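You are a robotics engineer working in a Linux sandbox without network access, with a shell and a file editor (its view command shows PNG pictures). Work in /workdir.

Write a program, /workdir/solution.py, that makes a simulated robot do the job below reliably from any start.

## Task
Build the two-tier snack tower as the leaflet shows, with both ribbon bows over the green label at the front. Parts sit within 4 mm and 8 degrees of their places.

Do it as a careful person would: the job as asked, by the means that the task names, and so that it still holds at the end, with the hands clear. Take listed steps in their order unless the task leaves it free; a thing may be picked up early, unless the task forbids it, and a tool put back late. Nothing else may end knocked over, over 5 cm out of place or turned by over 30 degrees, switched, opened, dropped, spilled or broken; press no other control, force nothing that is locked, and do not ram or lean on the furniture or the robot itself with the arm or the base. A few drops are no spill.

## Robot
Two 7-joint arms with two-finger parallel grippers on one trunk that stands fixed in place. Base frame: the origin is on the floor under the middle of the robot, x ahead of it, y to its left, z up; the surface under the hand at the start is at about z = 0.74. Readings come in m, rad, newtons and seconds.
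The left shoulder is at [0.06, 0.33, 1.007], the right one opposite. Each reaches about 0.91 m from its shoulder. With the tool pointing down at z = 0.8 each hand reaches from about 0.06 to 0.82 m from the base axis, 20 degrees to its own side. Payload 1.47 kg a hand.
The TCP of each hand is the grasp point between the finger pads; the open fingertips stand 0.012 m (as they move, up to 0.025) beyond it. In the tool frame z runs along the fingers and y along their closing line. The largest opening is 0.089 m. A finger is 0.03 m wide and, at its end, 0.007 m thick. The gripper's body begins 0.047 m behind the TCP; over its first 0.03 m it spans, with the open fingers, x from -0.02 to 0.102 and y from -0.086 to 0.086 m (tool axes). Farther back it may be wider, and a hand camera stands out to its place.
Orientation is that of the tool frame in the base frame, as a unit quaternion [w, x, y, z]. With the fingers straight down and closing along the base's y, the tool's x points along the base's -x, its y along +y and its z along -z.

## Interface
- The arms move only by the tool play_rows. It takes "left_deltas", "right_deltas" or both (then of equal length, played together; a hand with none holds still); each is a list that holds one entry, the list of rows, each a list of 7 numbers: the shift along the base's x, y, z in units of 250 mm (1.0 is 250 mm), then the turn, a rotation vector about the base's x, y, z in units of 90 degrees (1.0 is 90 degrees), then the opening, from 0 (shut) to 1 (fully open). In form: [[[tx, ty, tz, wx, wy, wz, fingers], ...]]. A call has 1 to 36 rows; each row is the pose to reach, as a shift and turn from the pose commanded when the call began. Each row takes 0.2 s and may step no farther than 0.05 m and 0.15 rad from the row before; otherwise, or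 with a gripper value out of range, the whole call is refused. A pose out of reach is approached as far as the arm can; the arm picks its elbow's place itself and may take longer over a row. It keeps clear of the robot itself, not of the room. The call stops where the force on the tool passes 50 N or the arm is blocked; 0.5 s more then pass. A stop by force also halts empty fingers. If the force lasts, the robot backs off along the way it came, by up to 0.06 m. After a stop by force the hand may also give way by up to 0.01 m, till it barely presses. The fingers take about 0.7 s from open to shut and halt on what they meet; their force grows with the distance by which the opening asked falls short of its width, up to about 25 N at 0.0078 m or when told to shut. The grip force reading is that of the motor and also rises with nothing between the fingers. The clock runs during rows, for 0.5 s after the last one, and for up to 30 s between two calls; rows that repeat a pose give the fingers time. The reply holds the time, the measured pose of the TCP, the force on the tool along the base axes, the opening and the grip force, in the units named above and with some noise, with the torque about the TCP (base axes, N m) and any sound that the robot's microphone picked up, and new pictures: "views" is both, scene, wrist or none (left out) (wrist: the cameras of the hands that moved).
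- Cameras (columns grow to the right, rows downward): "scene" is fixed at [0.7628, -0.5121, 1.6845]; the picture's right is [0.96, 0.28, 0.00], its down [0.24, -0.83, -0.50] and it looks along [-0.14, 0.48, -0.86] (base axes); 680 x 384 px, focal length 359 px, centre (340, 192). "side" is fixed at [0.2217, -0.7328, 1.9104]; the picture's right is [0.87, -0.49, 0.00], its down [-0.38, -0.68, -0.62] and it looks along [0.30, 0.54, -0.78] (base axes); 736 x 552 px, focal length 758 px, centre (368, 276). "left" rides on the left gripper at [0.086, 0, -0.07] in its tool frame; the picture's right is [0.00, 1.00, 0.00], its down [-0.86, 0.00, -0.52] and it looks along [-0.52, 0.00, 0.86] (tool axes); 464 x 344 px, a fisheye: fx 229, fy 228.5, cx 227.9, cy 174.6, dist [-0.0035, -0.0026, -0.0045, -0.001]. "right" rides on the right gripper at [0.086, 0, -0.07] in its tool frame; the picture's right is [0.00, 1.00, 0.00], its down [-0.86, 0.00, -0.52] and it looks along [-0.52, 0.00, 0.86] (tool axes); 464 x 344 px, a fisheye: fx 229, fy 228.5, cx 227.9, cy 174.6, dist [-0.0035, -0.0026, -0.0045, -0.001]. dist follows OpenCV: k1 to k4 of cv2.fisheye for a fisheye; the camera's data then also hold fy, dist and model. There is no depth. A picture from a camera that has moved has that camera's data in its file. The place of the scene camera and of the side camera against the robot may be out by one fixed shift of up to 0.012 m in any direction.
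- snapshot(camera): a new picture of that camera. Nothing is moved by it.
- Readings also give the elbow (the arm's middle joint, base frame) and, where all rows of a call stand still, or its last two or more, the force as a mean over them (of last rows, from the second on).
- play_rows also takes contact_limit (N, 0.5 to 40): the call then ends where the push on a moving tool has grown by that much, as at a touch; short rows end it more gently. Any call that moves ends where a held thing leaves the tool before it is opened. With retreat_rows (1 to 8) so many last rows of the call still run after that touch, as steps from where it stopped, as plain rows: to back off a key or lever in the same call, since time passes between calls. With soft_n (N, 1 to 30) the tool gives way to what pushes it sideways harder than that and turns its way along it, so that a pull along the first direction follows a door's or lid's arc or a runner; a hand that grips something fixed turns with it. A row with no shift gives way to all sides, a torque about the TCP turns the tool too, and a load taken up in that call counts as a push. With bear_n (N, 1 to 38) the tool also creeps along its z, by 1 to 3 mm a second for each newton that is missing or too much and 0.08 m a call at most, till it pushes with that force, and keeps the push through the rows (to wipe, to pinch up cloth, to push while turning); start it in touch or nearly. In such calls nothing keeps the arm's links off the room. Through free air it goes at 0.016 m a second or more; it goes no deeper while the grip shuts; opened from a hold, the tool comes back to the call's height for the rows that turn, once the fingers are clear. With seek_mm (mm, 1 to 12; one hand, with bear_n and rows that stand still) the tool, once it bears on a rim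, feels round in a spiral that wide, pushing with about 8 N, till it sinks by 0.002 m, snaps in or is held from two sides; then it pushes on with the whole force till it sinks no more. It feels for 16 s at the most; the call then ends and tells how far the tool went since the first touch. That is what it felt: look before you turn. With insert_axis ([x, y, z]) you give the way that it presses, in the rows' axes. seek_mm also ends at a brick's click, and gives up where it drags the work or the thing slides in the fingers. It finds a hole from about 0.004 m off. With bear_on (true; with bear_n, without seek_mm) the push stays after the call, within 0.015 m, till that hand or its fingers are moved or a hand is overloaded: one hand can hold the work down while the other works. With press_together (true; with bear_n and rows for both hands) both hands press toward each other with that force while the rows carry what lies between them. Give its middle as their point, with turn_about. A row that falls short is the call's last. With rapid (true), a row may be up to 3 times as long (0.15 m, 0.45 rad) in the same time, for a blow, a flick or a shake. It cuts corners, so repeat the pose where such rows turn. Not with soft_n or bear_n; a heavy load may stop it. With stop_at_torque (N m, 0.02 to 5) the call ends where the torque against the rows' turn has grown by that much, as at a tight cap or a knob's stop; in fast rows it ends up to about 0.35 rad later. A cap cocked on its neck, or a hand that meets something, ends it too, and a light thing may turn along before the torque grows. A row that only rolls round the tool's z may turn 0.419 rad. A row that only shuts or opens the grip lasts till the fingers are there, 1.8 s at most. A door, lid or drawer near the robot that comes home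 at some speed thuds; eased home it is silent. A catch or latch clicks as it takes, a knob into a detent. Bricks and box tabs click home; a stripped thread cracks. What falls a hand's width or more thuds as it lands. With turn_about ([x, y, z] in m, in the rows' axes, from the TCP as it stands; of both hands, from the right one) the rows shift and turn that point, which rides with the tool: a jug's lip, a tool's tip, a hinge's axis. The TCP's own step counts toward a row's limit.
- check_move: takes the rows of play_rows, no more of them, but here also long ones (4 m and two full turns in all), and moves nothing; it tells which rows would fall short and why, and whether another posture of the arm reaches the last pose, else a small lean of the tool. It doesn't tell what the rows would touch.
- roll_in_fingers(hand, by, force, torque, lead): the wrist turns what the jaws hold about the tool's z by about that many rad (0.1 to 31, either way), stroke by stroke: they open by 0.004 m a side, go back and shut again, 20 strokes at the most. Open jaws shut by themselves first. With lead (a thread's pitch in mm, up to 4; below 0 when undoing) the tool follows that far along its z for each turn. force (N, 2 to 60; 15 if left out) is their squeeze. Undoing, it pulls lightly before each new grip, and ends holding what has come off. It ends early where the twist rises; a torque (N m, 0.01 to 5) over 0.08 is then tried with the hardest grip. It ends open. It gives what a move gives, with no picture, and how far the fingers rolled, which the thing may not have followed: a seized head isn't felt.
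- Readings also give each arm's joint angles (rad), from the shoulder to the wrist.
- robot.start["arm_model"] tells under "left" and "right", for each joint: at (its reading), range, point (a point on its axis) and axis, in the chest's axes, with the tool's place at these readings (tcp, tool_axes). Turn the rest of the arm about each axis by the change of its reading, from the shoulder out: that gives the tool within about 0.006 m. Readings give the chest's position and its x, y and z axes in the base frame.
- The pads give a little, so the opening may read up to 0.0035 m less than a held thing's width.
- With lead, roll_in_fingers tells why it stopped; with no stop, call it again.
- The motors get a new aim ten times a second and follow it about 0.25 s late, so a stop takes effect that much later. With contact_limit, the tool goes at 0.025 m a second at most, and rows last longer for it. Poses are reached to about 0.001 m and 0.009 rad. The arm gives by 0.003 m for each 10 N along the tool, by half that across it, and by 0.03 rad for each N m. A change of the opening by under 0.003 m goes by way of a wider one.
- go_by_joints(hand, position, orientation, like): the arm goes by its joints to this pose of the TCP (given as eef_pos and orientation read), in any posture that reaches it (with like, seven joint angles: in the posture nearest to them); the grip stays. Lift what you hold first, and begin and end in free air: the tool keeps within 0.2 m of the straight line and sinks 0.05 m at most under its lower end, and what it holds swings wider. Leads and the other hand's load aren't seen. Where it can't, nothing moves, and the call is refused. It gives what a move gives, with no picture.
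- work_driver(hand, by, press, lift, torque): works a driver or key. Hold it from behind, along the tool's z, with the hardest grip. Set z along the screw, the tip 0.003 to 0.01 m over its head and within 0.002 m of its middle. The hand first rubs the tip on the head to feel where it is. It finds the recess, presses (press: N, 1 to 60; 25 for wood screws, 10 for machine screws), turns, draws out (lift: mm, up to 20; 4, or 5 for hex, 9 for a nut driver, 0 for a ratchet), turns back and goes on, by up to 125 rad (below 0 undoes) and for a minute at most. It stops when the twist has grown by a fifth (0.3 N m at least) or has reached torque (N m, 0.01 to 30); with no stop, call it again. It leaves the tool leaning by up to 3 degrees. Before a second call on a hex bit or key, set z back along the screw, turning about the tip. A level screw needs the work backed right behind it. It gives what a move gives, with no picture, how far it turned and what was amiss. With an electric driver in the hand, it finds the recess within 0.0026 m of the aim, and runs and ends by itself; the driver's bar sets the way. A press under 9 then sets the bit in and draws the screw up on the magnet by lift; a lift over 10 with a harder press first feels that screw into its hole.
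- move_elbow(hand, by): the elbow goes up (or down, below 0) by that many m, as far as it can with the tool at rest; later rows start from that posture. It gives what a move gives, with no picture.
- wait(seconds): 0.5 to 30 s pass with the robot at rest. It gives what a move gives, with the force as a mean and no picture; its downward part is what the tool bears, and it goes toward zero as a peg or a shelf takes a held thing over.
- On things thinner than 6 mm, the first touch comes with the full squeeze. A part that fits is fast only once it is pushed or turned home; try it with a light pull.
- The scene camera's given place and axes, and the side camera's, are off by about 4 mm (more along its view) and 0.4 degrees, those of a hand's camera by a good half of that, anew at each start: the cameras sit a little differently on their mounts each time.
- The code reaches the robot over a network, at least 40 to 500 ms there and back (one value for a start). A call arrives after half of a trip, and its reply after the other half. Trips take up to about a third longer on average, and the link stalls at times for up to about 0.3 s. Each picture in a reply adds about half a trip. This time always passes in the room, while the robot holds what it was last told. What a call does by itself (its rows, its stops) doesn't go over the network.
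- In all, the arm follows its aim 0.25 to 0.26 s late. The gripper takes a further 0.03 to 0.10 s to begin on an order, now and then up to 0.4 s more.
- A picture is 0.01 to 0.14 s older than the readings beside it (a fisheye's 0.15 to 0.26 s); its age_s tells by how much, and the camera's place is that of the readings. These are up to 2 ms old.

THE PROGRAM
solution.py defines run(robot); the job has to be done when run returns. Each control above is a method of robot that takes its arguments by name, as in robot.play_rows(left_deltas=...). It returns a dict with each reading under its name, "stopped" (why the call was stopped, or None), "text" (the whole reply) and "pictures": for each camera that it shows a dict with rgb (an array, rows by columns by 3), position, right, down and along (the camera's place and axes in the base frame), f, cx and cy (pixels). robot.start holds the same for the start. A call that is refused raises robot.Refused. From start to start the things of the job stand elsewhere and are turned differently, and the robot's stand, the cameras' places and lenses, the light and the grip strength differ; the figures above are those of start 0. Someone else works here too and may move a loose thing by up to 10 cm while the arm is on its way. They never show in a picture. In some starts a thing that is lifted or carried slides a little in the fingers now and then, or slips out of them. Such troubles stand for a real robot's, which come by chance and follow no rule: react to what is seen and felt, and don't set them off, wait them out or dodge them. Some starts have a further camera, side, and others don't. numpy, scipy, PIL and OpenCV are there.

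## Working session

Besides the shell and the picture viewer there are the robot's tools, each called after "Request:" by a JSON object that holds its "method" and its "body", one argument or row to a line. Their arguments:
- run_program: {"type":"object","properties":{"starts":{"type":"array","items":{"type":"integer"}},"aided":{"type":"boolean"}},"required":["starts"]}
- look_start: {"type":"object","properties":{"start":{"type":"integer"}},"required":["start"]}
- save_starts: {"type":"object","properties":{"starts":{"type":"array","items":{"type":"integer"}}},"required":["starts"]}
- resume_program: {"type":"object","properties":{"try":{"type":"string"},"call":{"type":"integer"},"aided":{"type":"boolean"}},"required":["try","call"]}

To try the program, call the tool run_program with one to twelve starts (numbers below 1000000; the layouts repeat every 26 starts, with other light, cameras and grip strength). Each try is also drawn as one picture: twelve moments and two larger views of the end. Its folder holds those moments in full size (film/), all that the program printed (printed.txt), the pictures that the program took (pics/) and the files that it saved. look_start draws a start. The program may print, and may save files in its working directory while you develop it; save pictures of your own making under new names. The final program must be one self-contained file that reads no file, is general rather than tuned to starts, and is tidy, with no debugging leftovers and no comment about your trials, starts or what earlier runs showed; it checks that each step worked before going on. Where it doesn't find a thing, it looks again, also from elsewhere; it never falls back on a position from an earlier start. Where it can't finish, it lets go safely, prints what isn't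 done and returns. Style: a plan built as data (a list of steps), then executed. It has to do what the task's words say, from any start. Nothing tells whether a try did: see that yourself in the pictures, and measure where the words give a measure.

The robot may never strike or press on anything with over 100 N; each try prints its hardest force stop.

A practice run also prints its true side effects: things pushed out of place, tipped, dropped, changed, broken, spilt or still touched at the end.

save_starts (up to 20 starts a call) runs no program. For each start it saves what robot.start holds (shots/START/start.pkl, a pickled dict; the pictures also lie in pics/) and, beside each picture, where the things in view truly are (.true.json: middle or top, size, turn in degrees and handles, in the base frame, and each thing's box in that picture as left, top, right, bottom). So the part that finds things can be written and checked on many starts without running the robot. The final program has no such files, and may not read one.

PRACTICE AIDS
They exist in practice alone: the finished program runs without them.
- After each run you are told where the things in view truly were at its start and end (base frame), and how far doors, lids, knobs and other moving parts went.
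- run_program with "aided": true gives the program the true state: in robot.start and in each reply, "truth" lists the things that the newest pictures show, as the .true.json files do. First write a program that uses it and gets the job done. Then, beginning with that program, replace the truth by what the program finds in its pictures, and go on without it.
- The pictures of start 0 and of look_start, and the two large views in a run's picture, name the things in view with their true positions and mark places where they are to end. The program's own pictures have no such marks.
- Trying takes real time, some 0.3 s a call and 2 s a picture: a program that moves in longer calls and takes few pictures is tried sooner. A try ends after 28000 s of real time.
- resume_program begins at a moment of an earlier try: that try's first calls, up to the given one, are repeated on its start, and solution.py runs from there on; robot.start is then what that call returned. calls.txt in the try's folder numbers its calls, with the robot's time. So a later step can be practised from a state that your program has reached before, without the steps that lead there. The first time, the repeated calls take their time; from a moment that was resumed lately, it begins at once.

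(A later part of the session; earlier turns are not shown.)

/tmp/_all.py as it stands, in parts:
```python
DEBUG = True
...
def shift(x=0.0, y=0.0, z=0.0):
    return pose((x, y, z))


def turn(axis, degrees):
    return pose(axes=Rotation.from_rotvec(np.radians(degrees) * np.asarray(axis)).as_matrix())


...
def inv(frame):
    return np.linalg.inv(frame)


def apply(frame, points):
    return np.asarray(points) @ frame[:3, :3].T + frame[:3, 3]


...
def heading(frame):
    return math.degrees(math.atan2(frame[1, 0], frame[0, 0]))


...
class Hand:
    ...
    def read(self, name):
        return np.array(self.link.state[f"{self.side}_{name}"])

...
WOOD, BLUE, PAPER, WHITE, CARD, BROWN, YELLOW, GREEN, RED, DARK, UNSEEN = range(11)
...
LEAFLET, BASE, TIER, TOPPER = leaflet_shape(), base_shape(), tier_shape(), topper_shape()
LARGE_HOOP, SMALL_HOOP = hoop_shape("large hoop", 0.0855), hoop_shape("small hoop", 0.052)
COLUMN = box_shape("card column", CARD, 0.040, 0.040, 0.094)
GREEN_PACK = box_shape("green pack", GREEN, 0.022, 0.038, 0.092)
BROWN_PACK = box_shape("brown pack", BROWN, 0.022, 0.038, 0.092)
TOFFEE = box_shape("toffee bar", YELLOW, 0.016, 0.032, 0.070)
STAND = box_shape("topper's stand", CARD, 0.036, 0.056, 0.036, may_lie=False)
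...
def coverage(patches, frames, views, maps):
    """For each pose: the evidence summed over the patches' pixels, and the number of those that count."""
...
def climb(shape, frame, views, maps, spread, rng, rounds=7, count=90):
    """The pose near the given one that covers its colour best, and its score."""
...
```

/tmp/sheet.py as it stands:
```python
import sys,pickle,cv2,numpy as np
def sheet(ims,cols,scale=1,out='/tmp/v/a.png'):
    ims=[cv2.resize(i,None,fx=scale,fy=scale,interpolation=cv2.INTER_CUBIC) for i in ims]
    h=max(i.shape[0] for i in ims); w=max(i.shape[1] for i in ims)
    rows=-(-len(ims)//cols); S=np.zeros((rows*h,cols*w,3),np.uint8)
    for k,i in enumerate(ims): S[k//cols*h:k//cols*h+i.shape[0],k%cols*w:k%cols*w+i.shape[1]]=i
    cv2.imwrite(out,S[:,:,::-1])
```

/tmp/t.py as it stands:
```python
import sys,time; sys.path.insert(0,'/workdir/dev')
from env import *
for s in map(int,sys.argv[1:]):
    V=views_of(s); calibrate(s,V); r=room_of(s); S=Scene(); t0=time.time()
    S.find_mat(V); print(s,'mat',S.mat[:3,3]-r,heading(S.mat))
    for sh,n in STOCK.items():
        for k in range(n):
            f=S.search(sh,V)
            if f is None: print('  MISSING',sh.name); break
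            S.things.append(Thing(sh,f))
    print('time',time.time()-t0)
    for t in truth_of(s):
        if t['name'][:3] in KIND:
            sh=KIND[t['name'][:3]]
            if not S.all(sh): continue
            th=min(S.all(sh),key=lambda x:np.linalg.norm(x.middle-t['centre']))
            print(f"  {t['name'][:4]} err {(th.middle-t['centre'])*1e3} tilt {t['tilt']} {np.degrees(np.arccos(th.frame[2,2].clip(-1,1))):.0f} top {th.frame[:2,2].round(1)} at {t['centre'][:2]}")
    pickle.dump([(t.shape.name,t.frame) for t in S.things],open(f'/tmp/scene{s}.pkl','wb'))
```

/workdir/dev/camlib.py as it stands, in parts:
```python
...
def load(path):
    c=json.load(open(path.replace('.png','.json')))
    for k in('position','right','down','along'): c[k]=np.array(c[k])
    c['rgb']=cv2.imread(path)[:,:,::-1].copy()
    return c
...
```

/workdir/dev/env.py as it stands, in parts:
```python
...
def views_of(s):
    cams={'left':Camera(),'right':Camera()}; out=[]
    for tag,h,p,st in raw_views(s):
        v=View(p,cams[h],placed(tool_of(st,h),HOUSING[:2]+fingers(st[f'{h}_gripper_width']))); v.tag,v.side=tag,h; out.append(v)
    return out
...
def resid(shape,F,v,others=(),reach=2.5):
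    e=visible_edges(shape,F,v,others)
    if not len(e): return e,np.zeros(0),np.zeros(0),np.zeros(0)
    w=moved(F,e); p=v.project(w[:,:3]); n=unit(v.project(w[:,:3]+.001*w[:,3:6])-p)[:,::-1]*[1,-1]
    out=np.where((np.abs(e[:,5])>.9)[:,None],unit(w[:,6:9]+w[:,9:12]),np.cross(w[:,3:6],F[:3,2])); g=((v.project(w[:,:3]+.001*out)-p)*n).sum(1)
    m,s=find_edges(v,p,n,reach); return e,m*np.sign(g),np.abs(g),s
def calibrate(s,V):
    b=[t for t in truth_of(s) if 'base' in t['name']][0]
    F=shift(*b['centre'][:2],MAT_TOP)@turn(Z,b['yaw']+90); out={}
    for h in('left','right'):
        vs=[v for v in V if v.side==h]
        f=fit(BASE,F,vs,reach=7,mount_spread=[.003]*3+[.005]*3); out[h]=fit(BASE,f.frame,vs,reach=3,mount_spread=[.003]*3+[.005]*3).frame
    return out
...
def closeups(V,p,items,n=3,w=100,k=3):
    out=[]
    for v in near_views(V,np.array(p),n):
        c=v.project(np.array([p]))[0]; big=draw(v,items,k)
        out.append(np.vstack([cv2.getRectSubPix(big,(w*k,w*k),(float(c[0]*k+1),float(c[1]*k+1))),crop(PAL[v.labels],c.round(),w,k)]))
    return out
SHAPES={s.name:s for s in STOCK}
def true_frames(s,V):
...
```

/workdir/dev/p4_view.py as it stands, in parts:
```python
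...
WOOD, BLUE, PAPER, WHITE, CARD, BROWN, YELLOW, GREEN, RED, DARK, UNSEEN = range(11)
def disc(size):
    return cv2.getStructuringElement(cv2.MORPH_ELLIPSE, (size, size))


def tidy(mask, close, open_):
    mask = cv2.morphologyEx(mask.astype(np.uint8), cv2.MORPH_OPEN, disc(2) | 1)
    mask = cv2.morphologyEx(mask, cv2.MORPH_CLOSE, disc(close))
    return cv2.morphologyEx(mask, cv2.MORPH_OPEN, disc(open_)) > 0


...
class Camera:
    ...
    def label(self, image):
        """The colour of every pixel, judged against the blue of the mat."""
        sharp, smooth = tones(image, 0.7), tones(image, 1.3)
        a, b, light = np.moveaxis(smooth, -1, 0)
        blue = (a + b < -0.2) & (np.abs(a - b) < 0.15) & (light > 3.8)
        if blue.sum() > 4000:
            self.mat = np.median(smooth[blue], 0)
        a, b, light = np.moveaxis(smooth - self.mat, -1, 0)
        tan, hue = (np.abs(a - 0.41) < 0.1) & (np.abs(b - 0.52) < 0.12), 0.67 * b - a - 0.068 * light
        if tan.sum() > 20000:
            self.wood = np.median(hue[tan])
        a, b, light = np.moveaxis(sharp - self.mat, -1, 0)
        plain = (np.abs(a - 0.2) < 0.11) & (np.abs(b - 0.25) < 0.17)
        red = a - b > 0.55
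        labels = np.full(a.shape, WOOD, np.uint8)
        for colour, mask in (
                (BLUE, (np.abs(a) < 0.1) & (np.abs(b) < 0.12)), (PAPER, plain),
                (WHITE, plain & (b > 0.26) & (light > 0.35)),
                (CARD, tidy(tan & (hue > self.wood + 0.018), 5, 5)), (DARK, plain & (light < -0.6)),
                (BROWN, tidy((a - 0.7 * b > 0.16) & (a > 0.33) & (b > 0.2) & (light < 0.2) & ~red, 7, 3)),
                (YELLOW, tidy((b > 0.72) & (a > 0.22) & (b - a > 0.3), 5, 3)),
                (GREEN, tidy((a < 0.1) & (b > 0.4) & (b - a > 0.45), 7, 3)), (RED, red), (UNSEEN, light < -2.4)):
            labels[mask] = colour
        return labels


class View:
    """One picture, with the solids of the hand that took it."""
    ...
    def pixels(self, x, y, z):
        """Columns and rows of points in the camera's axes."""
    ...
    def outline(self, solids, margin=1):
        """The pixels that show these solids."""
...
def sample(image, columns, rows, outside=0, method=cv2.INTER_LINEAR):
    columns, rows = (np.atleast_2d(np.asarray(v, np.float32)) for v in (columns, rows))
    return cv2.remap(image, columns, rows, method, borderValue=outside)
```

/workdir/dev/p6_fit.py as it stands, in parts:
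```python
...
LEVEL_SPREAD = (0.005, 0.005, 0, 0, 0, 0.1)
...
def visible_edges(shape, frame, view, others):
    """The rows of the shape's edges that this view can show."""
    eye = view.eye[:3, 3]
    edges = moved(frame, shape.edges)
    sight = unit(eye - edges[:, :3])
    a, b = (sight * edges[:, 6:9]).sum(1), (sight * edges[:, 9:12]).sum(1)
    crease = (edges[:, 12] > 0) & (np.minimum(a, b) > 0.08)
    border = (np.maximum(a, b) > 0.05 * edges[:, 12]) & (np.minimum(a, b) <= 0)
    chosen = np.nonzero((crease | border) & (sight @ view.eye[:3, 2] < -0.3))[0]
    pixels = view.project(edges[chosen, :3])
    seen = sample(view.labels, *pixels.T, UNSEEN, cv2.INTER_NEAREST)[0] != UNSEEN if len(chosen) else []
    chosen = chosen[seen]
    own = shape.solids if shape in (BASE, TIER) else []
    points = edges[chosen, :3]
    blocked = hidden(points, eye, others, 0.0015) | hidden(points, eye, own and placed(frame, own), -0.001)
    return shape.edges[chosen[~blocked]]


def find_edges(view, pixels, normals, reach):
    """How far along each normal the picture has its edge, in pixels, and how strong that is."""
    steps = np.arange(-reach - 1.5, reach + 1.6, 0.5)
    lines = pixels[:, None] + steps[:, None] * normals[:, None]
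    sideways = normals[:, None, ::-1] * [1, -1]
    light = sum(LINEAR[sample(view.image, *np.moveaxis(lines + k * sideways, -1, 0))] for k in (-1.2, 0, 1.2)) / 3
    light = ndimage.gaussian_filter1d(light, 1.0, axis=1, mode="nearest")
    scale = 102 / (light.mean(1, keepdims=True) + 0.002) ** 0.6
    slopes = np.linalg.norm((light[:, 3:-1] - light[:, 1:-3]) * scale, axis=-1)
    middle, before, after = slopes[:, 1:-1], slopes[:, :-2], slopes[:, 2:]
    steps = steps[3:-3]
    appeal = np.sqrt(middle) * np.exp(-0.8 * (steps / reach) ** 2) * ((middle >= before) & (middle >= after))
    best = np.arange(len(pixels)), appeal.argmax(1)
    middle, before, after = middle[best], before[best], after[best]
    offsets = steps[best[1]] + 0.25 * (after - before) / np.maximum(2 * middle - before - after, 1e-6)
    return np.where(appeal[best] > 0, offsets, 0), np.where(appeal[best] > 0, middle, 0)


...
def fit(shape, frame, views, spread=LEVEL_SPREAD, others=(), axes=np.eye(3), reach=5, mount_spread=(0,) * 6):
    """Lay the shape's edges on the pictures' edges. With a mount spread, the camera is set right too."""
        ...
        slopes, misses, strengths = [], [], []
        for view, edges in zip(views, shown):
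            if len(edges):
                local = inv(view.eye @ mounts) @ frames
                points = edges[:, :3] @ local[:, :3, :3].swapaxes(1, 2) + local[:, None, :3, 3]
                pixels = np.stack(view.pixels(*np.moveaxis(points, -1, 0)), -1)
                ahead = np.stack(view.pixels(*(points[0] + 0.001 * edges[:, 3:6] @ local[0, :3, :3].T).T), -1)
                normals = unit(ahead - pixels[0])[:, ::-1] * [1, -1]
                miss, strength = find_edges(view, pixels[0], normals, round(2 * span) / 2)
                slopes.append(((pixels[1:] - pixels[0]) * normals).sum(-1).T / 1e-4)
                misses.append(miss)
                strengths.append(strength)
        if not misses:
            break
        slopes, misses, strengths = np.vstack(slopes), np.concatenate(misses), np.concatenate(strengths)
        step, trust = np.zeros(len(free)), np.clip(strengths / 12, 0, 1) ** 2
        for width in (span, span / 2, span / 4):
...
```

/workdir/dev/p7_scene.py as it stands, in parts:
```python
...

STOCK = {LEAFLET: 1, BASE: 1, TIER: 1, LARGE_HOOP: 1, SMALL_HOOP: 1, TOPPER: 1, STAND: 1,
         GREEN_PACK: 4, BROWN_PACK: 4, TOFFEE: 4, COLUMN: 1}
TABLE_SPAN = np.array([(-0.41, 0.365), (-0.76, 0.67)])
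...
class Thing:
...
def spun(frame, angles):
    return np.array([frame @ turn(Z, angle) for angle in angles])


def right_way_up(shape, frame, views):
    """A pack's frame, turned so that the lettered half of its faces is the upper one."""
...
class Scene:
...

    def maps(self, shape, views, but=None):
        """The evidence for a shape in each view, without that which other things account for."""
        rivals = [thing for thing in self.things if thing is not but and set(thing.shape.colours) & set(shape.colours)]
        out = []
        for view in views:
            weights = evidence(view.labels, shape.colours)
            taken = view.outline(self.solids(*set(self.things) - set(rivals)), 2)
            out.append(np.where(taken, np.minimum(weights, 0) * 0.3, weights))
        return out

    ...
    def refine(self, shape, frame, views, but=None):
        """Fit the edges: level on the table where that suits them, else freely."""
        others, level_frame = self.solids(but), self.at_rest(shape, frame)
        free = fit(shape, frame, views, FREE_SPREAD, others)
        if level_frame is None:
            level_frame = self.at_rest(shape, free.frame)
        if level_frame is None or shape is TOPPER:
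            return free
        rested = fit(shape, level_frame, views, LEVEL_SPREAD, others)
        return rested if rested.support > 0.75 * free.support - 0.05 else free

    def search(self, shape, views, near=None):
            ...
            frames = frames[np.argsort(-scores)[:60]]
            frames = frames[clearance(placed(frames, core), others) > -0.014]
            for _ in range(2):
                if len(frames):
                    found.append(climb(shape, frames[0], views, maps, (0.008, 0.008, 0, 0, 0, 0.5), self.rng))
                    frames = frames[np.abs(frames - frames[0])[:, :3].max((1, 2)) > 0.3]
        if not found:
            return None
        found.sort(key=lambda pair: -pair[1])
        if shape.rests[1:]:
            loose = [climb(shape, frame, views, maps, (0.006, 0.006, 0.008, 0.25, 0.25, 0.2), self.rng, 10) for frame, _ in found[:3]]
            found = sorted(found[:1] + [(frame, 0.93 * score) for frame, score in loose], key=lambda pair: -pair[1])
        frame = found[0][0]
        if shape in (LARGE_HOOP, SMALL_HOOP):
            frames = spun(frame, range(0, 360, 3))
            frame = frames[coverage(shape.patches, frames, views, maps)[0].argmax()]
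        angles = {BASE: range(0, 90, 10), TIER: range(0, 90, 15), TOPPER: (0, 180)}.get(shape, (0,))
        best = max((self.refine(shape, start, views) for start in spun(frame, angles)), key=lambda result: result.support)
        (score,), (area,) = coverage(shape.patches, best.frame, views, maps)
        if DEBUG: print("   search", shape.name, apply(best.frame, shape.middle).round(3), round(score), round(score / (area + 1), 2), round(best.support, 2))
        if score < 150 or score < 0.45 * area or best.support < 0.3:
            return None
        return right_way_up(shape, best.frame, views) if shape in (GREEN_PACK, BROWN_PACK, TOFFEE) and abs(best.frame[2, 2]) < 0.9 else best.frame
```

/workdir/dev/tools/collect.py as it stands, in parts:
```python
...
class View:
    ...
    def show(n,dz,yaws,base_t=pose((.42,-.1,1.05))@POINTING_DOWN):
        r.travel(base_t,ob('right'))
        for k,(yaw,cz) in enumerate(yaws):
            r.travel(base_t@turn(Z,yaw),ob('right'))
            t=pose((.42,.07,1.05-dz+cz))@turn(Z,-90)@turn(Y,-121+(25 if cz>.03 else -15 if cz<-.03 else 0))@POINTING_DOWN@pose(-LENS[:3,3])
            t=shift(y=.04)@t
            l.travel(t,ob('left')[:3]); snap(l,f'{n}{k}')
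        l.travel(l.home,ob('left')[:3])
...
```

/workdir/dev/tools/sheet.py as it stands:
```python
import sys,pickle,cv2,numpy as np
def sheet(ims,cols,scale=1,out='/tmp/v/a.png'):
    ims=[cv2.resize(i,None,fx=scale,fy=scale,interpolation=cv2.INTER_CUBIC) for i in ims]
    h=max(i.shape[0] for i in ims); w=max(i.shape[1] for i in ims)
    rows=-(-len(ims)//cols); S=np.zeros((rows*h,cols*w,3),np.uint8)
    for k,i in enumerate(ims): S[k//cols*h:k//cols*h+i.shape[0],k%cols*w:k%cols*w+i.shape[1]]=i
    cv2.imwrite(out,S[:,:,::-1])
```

View /tmp/v/a.png

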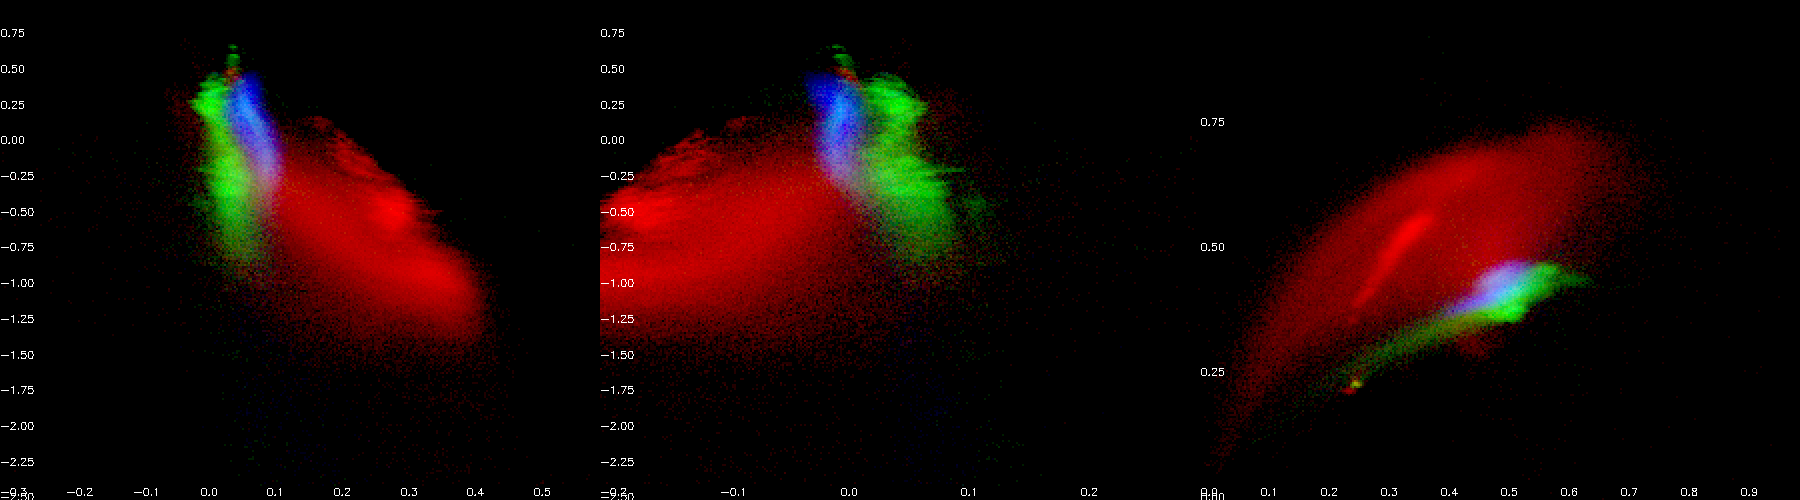

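```bash
cd /workdir/dev; python3 - <<'E'
s=open('p4_view.py').read()
s=s.replace("labels = np.full(a.shape, WOOD, np.uint8)","labels = np.where(light < -0.55, DARK, WOOD).astype(np.uint8)")
s=s.replace("(BROWN, tidy((a - 0.7 * b > 0.16) & (a > 0.33) & (b > 0.2) & (light < 0.2) & ~red, 7, 3))","(BROWN, tidy((a - 0.7 * b > 0.16 + 0.05 * light) & (a > 0.33) & (light < 0.2) & ~red, 9, 3))")
s=s.replace("(YELLOW, tidy((b > 0.72) & (a > 0.22) & (b - a > 0.3), 5, 3))","(YELLOW, tidy((b > 0.72) & (a > 0.22) & (b - a > 0.3), 7, 3))")
open('p4_view.py','w').write(s)
s=open('p6_fit.py').read()
s=s.replace('''    """The rows of the shape's edges that this view can show."""''','''    """The rows of the shape's edges that this view can show; the last column now tells creases from the outline."""''')
s=s.replace("    return shape.edges[chosen[~blocked]]","    return np.c_[shape.edges[:, :12], crease][chosen[~blocked]]")
s=s.replace("def find_edges(view, pixels, normals, reach):","def find_edges(view, pixels, normals, reach, colours, outline):")
s=s.replace('''    best = np.arange(len(pixels)), appeal.argmax(1)
''','''    own = np.isin(sample(view.labels, *np.moveaxis(lines, -1, 0), UNSEEN, cv2.INTER_NEAREST), colours)
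    change = ndimage.gaussian_filter1d(np.abs(np.diff(own.astype(float), axis=1)), 2.5, axis=1)[:, 3:-2]
    appeal *= 1 + 12 * change * outline[:, None]
    best = np.arange(len(pixels)), appeal.argmax(1)
''')
s=s.replace("find_edges(view, pixels[0], normals, round(2 * span) / 2)","find_edges(view, pixels[0], normals, round(2 * span) / 2, shape.colours, 1 - edges[:, 12])")
open('p6_fit.py','w').write(s)
s=open('env.py').read()
s=s.replace("find_edges(v,p,n,reach)","find_edges(v,p,n,reach,shape.colours,1-e[:,12])")
open('env.py','w').write(s)
s=open('p7_scene.py').read()
s=s.replace('''STOCK = {LEAFLET: 1, BASE: 1, TIER: 1, LARGE_HOOP: 1, SMALL_HOOP: 1, TOPPER: 1, STAND: 1,
         GREEN_PACK: 4, BROWN_PACK: 4, TOFFEE: 4, COLUMN: 1}''','''STOCK = {BASE: 1, TIER: 1, LARGE_HOOP: 1, SMALL_HOOP: 1, GREEN_PACK: 4, BROWN_PACK: 4, TOFFEE: 4, COLUMN: 1, TOPPER: 1}''')
s=s.replace('''    def maps(self, shape''','''    def find_leaflet(self, views):
        spread = (0.01, 0.01, 0, 0, 0, 0.03)
        starts = [self.mat @ shift(x, y) for x in (0.18, 0.2) for y in np.arange(-0.12, 0.13, 0.03)]
        best = max((fit(LEAFLET, start, views, spread, reach=12) for start in starts), key=lambda result: result.support)
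        if DEBUG: print("   leaflet", (inv(self.mat) @ best.frame)[:3, 3].round(3), heading(best.frame), best.support)
        self.things = [Thing(LEAFLET, best.frame)] + [thing for thing in self.things if thing.shape is not LEAFLET]

    def maps(self, shape''')
s=s.replace("rested = fit(shape, level_frame, views, LEVEL_SPREAD, others)","rested = fit(shape, level_frame, views, LEVEL_SPREAD, others)")
open('p7_scene.py','w').write(s)
s=open('/tmp/t.py').read()
s=s.replace("    for sh,n in STOCK","    S.find_leaflet(V)\n    for sh,n in STOCK")
s=s.replace("""            print(f"  {t""","""            e=(th.middle-t['centre'])*1e3
            if t['tilt'] or np.abs(e).max()>1.8: print(f"  {t""")
open('/tmp/t.py','w').write(s)
s=open('env.py').read()
s=s.replace("for s in STOCK}","for s in [*STOCK,LEAFLET,STAND]}")
open('env.py','w').write(s)
E
cp /tmp/t.py tools/scenetest.py; export OMP_NUM_THREADS=1 OPENBLAS_NUM_THREADS=1; (python3 /tmp/t.py 4 22 3 5 > /tmp/o1 &  python3 /tmp/t.py 9 13 14 16 23 > /tmp/o2; wait); cat /tmp/o1 /tmp/o2 | awk '/search/{ if ($(NF-1)<0.72 || $NF<0.6 || /cresc/) print; next} {print}'
```

```text
4 mat [-0.0022 -0.0001  0.74  ] -0.19373650673357642
   leaflet [0.176 0.001 0.   ] 0.03451641280964442 0.9273127753303965
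   search green pack [0.688 0.506 0.772] 5644 0.91 0.51
   search brown pack [0.908 0.338 0.786] 2405 0.68 0.72
   search brown pack [0.689 0.593 0.759] 2174 0.67 0.69
   search toffee bar [0.503 0.422 0.784] 622 0.53 0.61
   search crescent topper [ 0.735 -0.294  0.808] 751 0.59 0.38
time 15.062932252883911
  pand err [-0.2159  0.3093  0.    ] tilt 90 90 top [-1.  0.] at [0.382, 0.316]
  choc err [-0.8914 -0.415   0.    ] tilt 90 90 top [-0. -1.] at [0.69, 0.593]
  pand err [-0.321  -2.8951  1.5455] tilt 63 65 top [0.  0.9] at [0.688, 0.509]
  toff err [-0.1549  0.8078  0.    ] tilt 90 90 top [-0.1  1. ] at [0.518, 0.506]
  toff err [0.147  0.4849 0.    ] tilt 90 90 top [1.  0.1] at [0.835, 0.362]
22 mat [-0.0025 -0.0009  0.74  ] -0.571256637821136
   leaflet [0.176 0.003 0.   ] -0.0026803374029938376 0.8423423423423423
   search crescent topper [ 0.736 -0.294  0.812] 832 0.52 0.46
time 15.467496156692505
  choc err [ 0.0958 -0.7997  0.    ] tilt 90 90 top [-0.1  1. ] at [0.518, 0.539]
3 mat [-0.0062  0.0101  0.74  ] -0.027669482068989316
   leaflet [ 0.18  -0.024  0.   ] -0.18609041764792383 0.8443223443223443
   search toffee bar [0.455 0.009 0.784] 5150 0.7 0.74
   search toffee bar [0.51  0.105 0.784] 4479 0.69 0.77
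   search crescent topper [ 0.731 -0.391  0.803] 1172 0.63 0.53
time 17.25581121444702
  pand err [ 0.1332 -0.4061  0.    ] tilt 90 90 top [ 1. -0.] at [0.852, 0.185]
  choc err [-0.7925 -0.8818  0.    ] tilt 90 90 top [ 1.  -0.1] at [0.836, 0.262]
  choc err [ 0.0749 -0.1571  0.    ] tilt 90 90 top [0.2 1. ] at [0.779, 0.449]
  choc err [-0.0224 -0.4985  0.    ] tilt 90 90 top [-1.  0.] at [0.383, 0.24]
5 mat [-0.0048 -0.0046  0.74  ] -0.3637557431523704
   leaflet [0.18  0.007 0.   ] 0.13023661707343698 0.782435129740519
   search green pack [0.835 0.323 0.751] 6104 0.9 0.55
   search green pack [0.624 0.407 0.768] 5432 0.7 0.35
   search green pack [0.645 0.407 0.795] 1770 0.85 0.56
   search toffee bar [0.67  0.188 0.784] 5029 0.66 0.72
   search toffee bar [0.754 0.117 0.784] 1581 0.57 0.66
   search toffee bar [0.493 0.34  0.784] 1140 0.37 0.81
  MISSING toffee bar
   search crescent topper [0.492 0.339 0.78 ] 1413 0.46 0.41
time 15.436353206634521
  pand err [-0.8525  0.311   0.    ] tilt 90 90 top [1.  0.1] at [0.836, 0.323]
  pand err [ 29.014   10.6303 -27.    ] tilt 0 90 top [-1.  -0.2] at [0.595, 0.396]
  toff err [ 177.0929 -151.9287    0.    ] tilt 0 0 top [0. 0.] at [0.493, 0.34]
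9 mat [-0.0021  0.0001  0.74  ] -0.2885747695364213
   leaflet [0.185 0.003 0.   ] 0.4494130169238446 0.8853754940711462
   search brown pack [0.878 0.306 0.786] 2885 0.89 0.52
   search toffee bar [0.647 0.26  0.784] 4731 0.71 0.8
   search toffee bar [0.747 0.194 0.784] 4206 0.71 0.74
   search crescent topper [ 0.735 -0.301  0.803] 1251 0.66 0.52
time 17.104996919631958
  pand err [0.115  0.6711 0.    ] tilt 90 90 top [-1. -0.] at [0.397, -0.072]
  card err [ 0.8763 -0.1911  0.    ] tilt 90 90 top [ 0.9 -0.4] at [0.385, 0.213]
13 mat [-0.0019  0.0007  0.74  ] 0.493481848644145
   leaflet [ 0.177 -0.002  0.   ] 0.01860271048396209 0.8579234972677595
   search green pack [0.391 0.286 0.751] 1694 0.62 0.64
   search toffee bar [0.723 0.211 0.784] 4296 0.67 0.68
   search toffee bar [0.611 0.181 0.784] 3678 0.61 0.79
   search toffee bar [0.522 0.366 0.784] 1021 0.62 0.73
   search crescent topper [ 0.736 -0.352  0.803] 1086 0.61 0.58
time 16.966925382614136
  pand err [-0.0424 -0.9057  0.    ] tilt 90 90 top [1.  0.2] at [0.845, 0.414]
  pand err [ 0.0632 -0.0515  0.    ] tilt 90 90 top [-1.   0.1] at [0.391, 0.286]
  pand err [ 0.0921 -2.1564  0.    ] tilt 90 90 top [0. 1.] at [0.616, 0.482]
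  toff err [ 0.6138 -0.9269  0.    ] tilt 90 90 top [-1.  -0.1] at [0.404, 0.027]
14 mat [-0.0026  0.0003  0.74  ] -0.5329217623646492
   leaflet [0.177 0.002 0.   ] 0.07420368392664084 0.8811700182815356
   search crescent topper [ 0.736 -0.303  0.802] 787 0.45 0.5
time 16.075804233551025
  pand err [-0.1465 -0.3222  0.    ] tilt 90 90 top [-1.  -0.2] at [0.375, 0.076]
  toff err [0.405  0.2003 0.    ] tilt 90 90 top [1.  0.1] at [0.823, 0.389]
16 mat [-0.0026  0.0009  0.74  ] 0.24758450613114374
   leaflet [ 0.185 -0.072  0.   ] 0.4144159999933227 0.7589453860640302
   search green pack [0.681 0.261 0.795] 7285 0.88 0.57
   search toffee bar [0.684 0.408 0.775] 2335 0.84 0.59
   search toffee bar [0.629 0.422 0.775] 2078 0.86 0.58
   search toffee bar [0.49  0.189 0.784] 1239 0.38 0.71
  MISSING toffee bar
   search crescent topper [0.488 0.191 0.778] 1349 0.52 0.39
time 16.90311574935913
  pand err [-1.3882  1.1249  0.    ] tilt 90 90 top [-1. -0.] at [0.397, 0.034]
  toff err [137.6465 234.1866  -9.    ] tilt 0 0 top [0. 0.] at [0.491, 0.188]
  card err [-0.656   1.3211  0.    ] tilt 90 90 top [-1.  -0.2] at [0.381, -0.187]
23 mat [-0.0033  0.0072  0.74  ] -0.7074375742309998
   leaflet [ 0.181 -0.014  0.   ] -0.5681585458861761 0.744140625
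   search large hoop [ 0.632 -0.339  0.762] 8160 0.7 0.62
   search small hoop [ 0.637 -0.339  0.762] 4389 0.68 0.65
   search toffee bar [0.65  0.151 0.784] 5759 0.71 0.71
   search toffee bar [0.569 0.309 0.784] 2130 0.7 0.75
   search toffee bar [0.617 0.365 0.784] 1977 0.7 0.7
   search crescent topper [ 0.785 -0.352  0.802] 1375 0.64 0.55
time 15.667030334472656
```

```bash
cd /workdir/dev; cat > /tmp/t2.py <<'E'
import sys,time; sys.path.insert(0,'/workdir/dev')
from env import *
D=pickle.load(open('/tmp/pix.pkl','rb'))
def plot(fx,fy,xr,yr):
    im=np.zeros((600,900,3),np.float32)
    for ch,x in((0,D[YELLOW]),(1,D[GREEN]),(2,np.vstack([D[WOOD],D[CARD]]))):
        H=np.histogram2d(fy(x),fx(x),(200,300),(yr,xr))[0]; im[...,ch]=cv2.resize(np.log1p(H)/np.log1p(H.max()),(900,600),interpolation=0)[::-1]
    im=(im*255).astype(np.uint8)
    for t in np.arange(np.ceil(xr[0]*10)/10,xr[1],.1): cv2.putText(im,f'{t:.1f}',(int((t-xr[0])/(xr[1]-xr[0])*900),595),0,.35,(255,255,255))
    for t in np.arange(np.ceil(yr[0]*2)/2,yr[1],.1): cv2.putText(im,f'{t:.2f}',(0,600-int((t-yr[0])/(yr[1]-yr[0])*600)),0,.35,(255,255,255))
    return im
a=plot(lambda x:x[:,1],lambda x:x[:,0],(0,2),(-.6,.9))
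s=16; V=views_of(s); calibrate(s,V); items=[(SHAPES[n],f) for n,f in pickle.load(open(f'/tmp/scene{s}.pkl','rb'))]
b=np.hstack(closeups(V,(.49,.188,.784),[],3))
s=13; V=views_of(s); calibrate(s,V); items=[(SHAPES[n],f) for n,f in pickle.load(open(f'/tmp/scene{s}.pkl','rb'))]
ims=closeups(V,(.736,-.352,.81),items[-1:],3,50,6)
s=23; V=views_of(s); calibrate(s,V); items=[(SHAPES[n],f) for n,f in pickle.load(open(f'/tmp/scene{s}.pkl','rb'))]
ims+=closeups(V,(.785,-.352,.81),items[-1:],3,50,6)
sheet([np.hstack([a,b]),np.hstack(ims)],1)
E
python3 /tmp/t2.py
```

```text
(no output)
```

View /tmp/v/a.png

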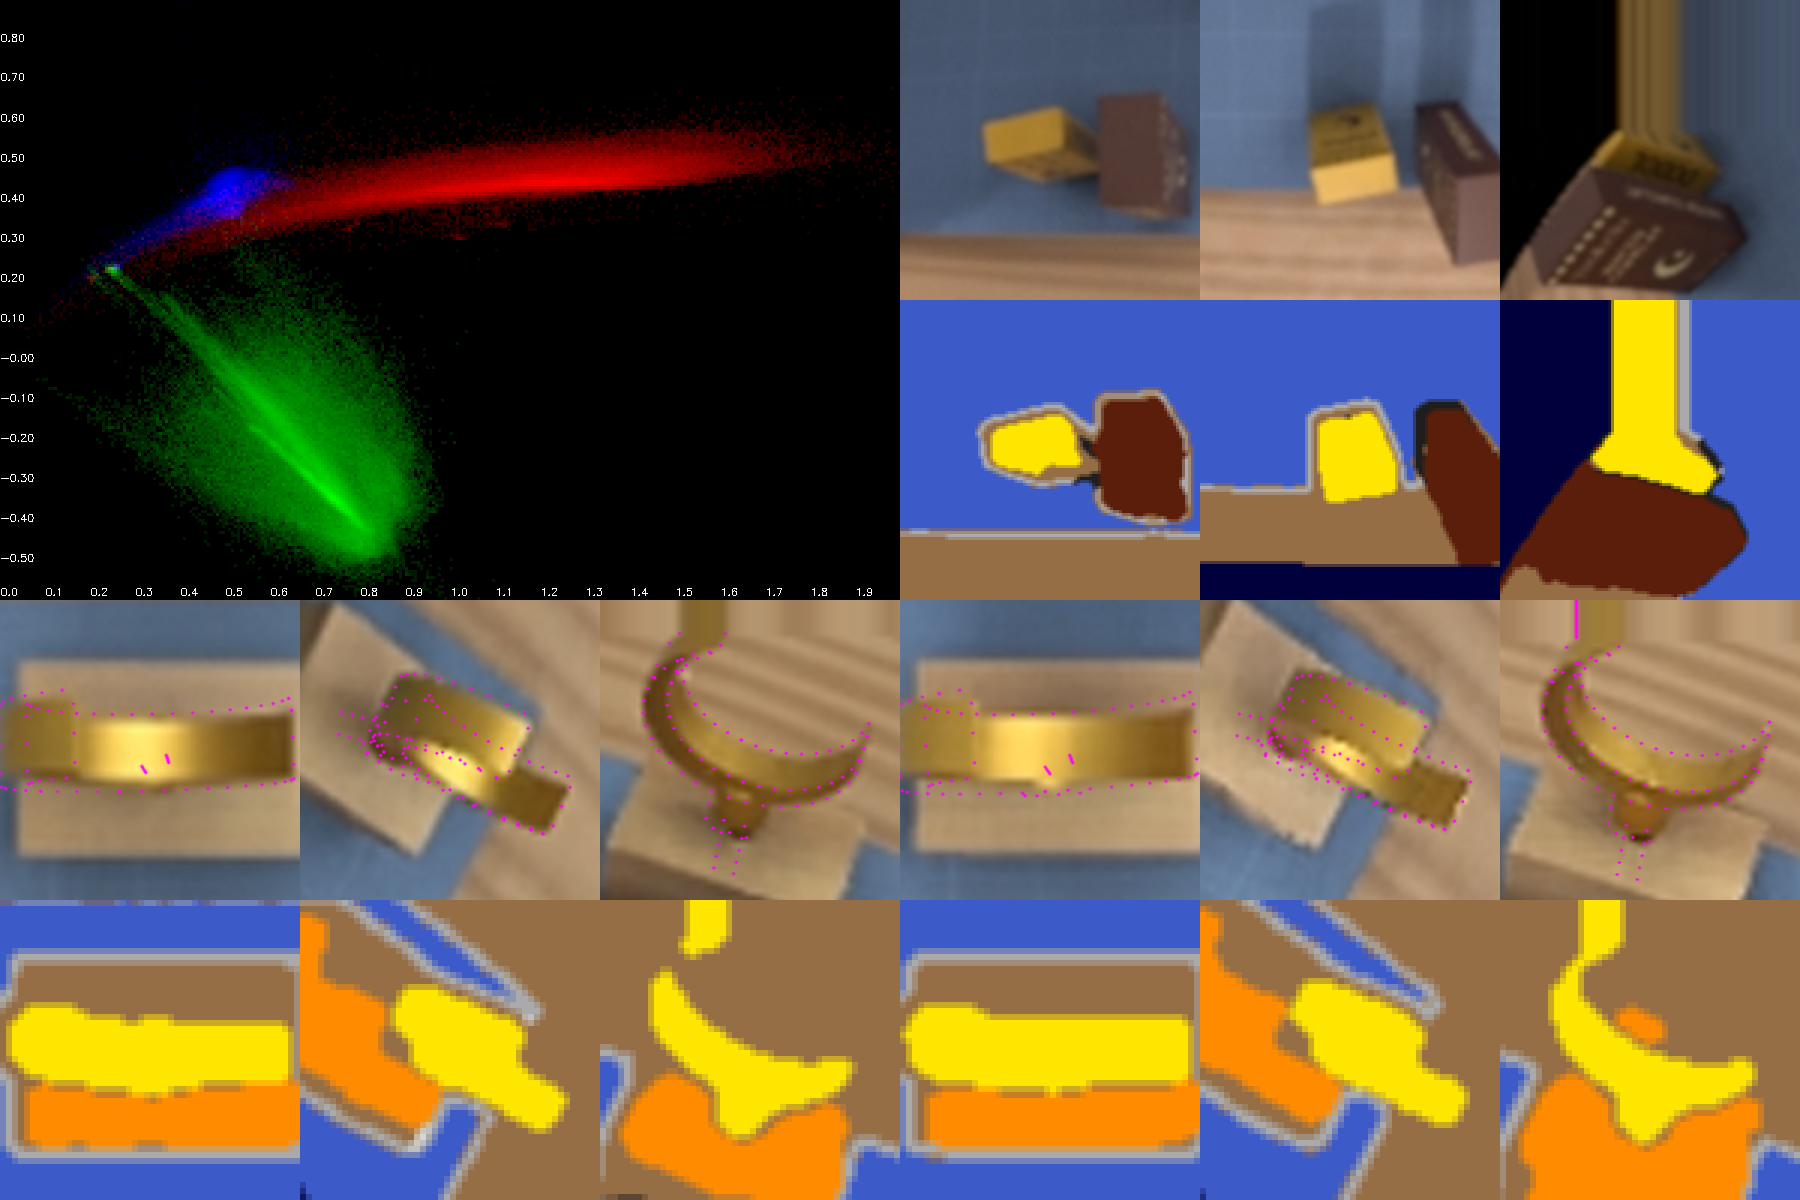

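```bash
cd /workdir/dev; python3 - <<'E'
s=open('p4_view.py').read()
s=s.replace("tidy((b > 0.72) & (a > 0.22) & (b - a > 0.3), 7, 3)","tidy((b > 0.62) & (a > 0.25) & (b - a > 0.26), 7, 3)")
s=s.replace("""            labels[mask] = colour
        return labels""","""            labels[mask] = colour
        for colour in (WOOD, PAPER, CARD):
            mask = (labels == colour).astype(np.uint8)
            labels[mask > cv2.morphologyEx(mask, cv2.MORPH_OPEN, disc(3) | 1)] = VAGUE
        return labels""")
s=s.replace("DARK","VAGUE")
open('p4_view.py','w').write(s)
s=open('p7_scene.py').read()
a=s.index("        found.sort(key=lambda pair"); 
s=s[:a]+'''        found.sort(key=lambda pair: -pair[1])
        starts = [frame for frame, score in found if score > 0.3 * found[0][1]][:4]
        if shape.rests[1:]:
            starts += [climb(shape, frame, views, maps, (0.006, 0.006, 0.008, 0.25, 0.25, 0.2), self.rng, 10)[0] for frame in starts[:2]]
        elif shape in (LARGE_HOOP, SMALL_HOOP):
            frames = spun(found[0][0], range(0, 360, 3))
            starts = [frames[coverage(shape.patches, frames, views, maps)[0].argmax()]]
        else:
            starts = spun(found[0][0], range(0, 90, 10))
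        if shape is TOPPER:
            starts += [climb(shape, frame @ turn(Z, 180), views, maps, (0.003, 0.003, 0.003, 0.1, 0.1, 0.1), self.rng)[0] for frame in starts[:1]]
        best, merit = None, 0
        for start in starts:
            result = self.refine(shape, start, views)
            (score,), (area,) = coverage(shape.patches, result.frame, views, maps)
            if score > 150 and score > 0.45 * area and result.support > 0.3:
                worth = score / area + result.support + 0.15 * math.log(score)
                if worth > merit:
                    best, merit, note = result.frame, worth, (round(score), round(score / (area + 1), 2), round(result.support, 2))
        if DEBUG and best is not None: print("   search", shape.name, apply(best, shape.middle).round(3), *note)
        if best is not None and shape in (GREEN_PACK, BROWN_PACK, TOFFEE) and abs(best[2, 2]) < 0.9:
            return right_way_up(shape, best, views)
        return best


'''
open('p7_scene.py','w').write(s)
E
cat > tools/runscene.sh <<'E'
export OMP_NUM_THREADS=1 OPENBLAS_NUM_THREADS=1; T=/workdir/dev/tools/scenetest.py; (python3 $T 4 22 3 5 > /tmp/o1 &  python3 $T 9 13 14 16 23 > /tmp/o2; wait); cat /tmp/o1 /tmp/o2 | awk '/search/{ if ($(NF-1)<0.72 || $NF<0.55 || /cresc/) print; next} /leaflet/{next} {print}'
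E
bash tools/runscene.sh
```

```text
4 mat [-0.0026  0.0003  0.74  ] -0.5015721340348266
   search brown pack [0.689 0.593 0.759] 2276 0.71 0.7
   search crescent topper [ 0.735 -0.304  0.802] 1119 0.85 0.46
time 19.381317853927612
  pand err [-0.2124  0.3039  0.    ] tilt 90 90 top [-1.  0.] at [0.382, 0.316]
  choc err [-0.9544 -0.4036  0.    ] tilt 90 90 top [-0. -1.] at [0.69, 0.593]
  pand err [ 0.1187  0.4252 -4.2348] tilt 63 72 top [0. 1.] at [0.688, 0.509]
  toff err [-0.1517  0.8059  0.    ] tilt 90 90 top [-0.1  1. ] at [0.518, 0.506]
  toff err [0.144 0.484 0.   ] tilt 90 90 top [1.  0.1] at [0.835, 0.362]
22 mat [-0.0027 -0.001   0.74  ] -0.5810794443961081
   search crescent topper [ 0.737 -0.304  0.801] 1028 0.77 0.52
time 20.494993448257446
  choc err [ 0.0713 -0.8344  0.    ] tilt 90 90 top [-0.1  1. ] at [0.518, 0.539]
3 mat [-0.0064  0.0095  0.74  ] -0.2962486749812055
   search crescent topper [ 0.731 -0.39   0.803] 1482 0.75 0.52
time 25.1045024394989
  pand err [ 0.1288 -0.4008  0.    ] tilt 90 90 top [ 1. -0.] at [0.852, 0.185]
  choc err [-0.7408 -0.7035  0.    ] tilt 90 90 top [-1.   0.1] at [0.836, 0.262]
  choc err [ 0.071  -0.1544  0.    ] tilt 90 90 top [0.2 1. ] at [0.779, 0.449]
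  choc err [-0.0327 -0.4905  0.    ] tilt 90 90 top [-1.  0.] at [0.383, 0.24]
5 mat [-0.0039 -0.0049  0.74  ] -0.19612048688851585
   search green pack [0.644 0.407 0.795] 5295 0.91 0.52
   search toffee bar [0.493 0.34  0.784] 1694 0.55 0.83
   search crescent topper [ 0.736 -0.301  0.804] 1427 0.7 0.51
time 22.099304676055908
  pand err [-0.8519  0.3144  0.    ] tilt 90 90 top [1.  0.1] at [0.836, 0.323]
9 mat [-0.0027 -0.0002  0.74  ] -0.4168436122472865
   search brown pack [0.878 0.306 0.786] 2925 0.91 0.53
   search crescent topper [ 0.735 -0.301  0.803] 1433 0.74 0.53
time 22.57362413406372
  pand err [0.141  0.6728 0.    ] tilt 90 90 top [-1. -0.] at [0.397, -0.072]
  card err [ 0.8681 -0.1752  0.    ] tilt 90 90 top [-0.9  0.4] at [0.385, 0.213]
13 mat [-0.0024 -0.      0.74  ] 0.3142655509552496
   search green pack [0.391 0.286 0.751] 1807 0.65 0.63
   search crescent topper [ 0.736 -0.352  0.803] 1362 0.74 0.58
time 24.430965662002563
  pand err [-0.0231 -0.9076  0.    ] tilt 90 90 top [1.  0.2] at [0.845, 0.414]
  pand err [ 0.0895 -0.0827  0.    ] tilt 90 90 top [-1.   0.1] at [0.391, 0.286]
  pand err [ 0.1119 -2.1992  0.    ] tilt 90 90 top [0. 1.] at [0.616, 0.482]
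  toff err [ 0.612  -0.9171  0.    ] tilt 90 90 top [-1.  -0.1] at [0.404, 0.027]
14 mat [-0.0031 -0.0002  0.74  ] -0.6701028484907298
   search crescent topper [ 0.735 -0.302  0.802] 1150 0.63 0.5
time 22.836702823638916
  pand err [-0.1482 -0.3695  0.    ] tilt 90 90 top [-1.  -0.2] at [0.375, 0.076]
  toff err [0.4058 0.1999 0.    ] tilt 90 90 top [1.  0.1] at [0.823, 0.389]
16 mat [-0.0033  0.0011  0.74  ] -0.42494795356166465
   search toffee bar [0.49  0.189 0.784] 2214 0.69 0.72
   search crescent topper [ 0.734 -0.4    0.803] 1495 0.77 0.53
time 23.49931836128235
  pand err [-1.3672  1.1055  0.    ] tilt 90 90 top [-1. -0.] at [0.397, 0.034]
  card err [-0.6622  1.315   0.    ] tilt 90 90 top [1.  0.2] at [0.381, -0.187]
23 mat [-0.0008  0.0045  0.74  ] -0.7956034760741083
   search crescent topper [ 0.785 -0.352  0.802] 1648 0.73 0.56
time 21.401222944259644
```

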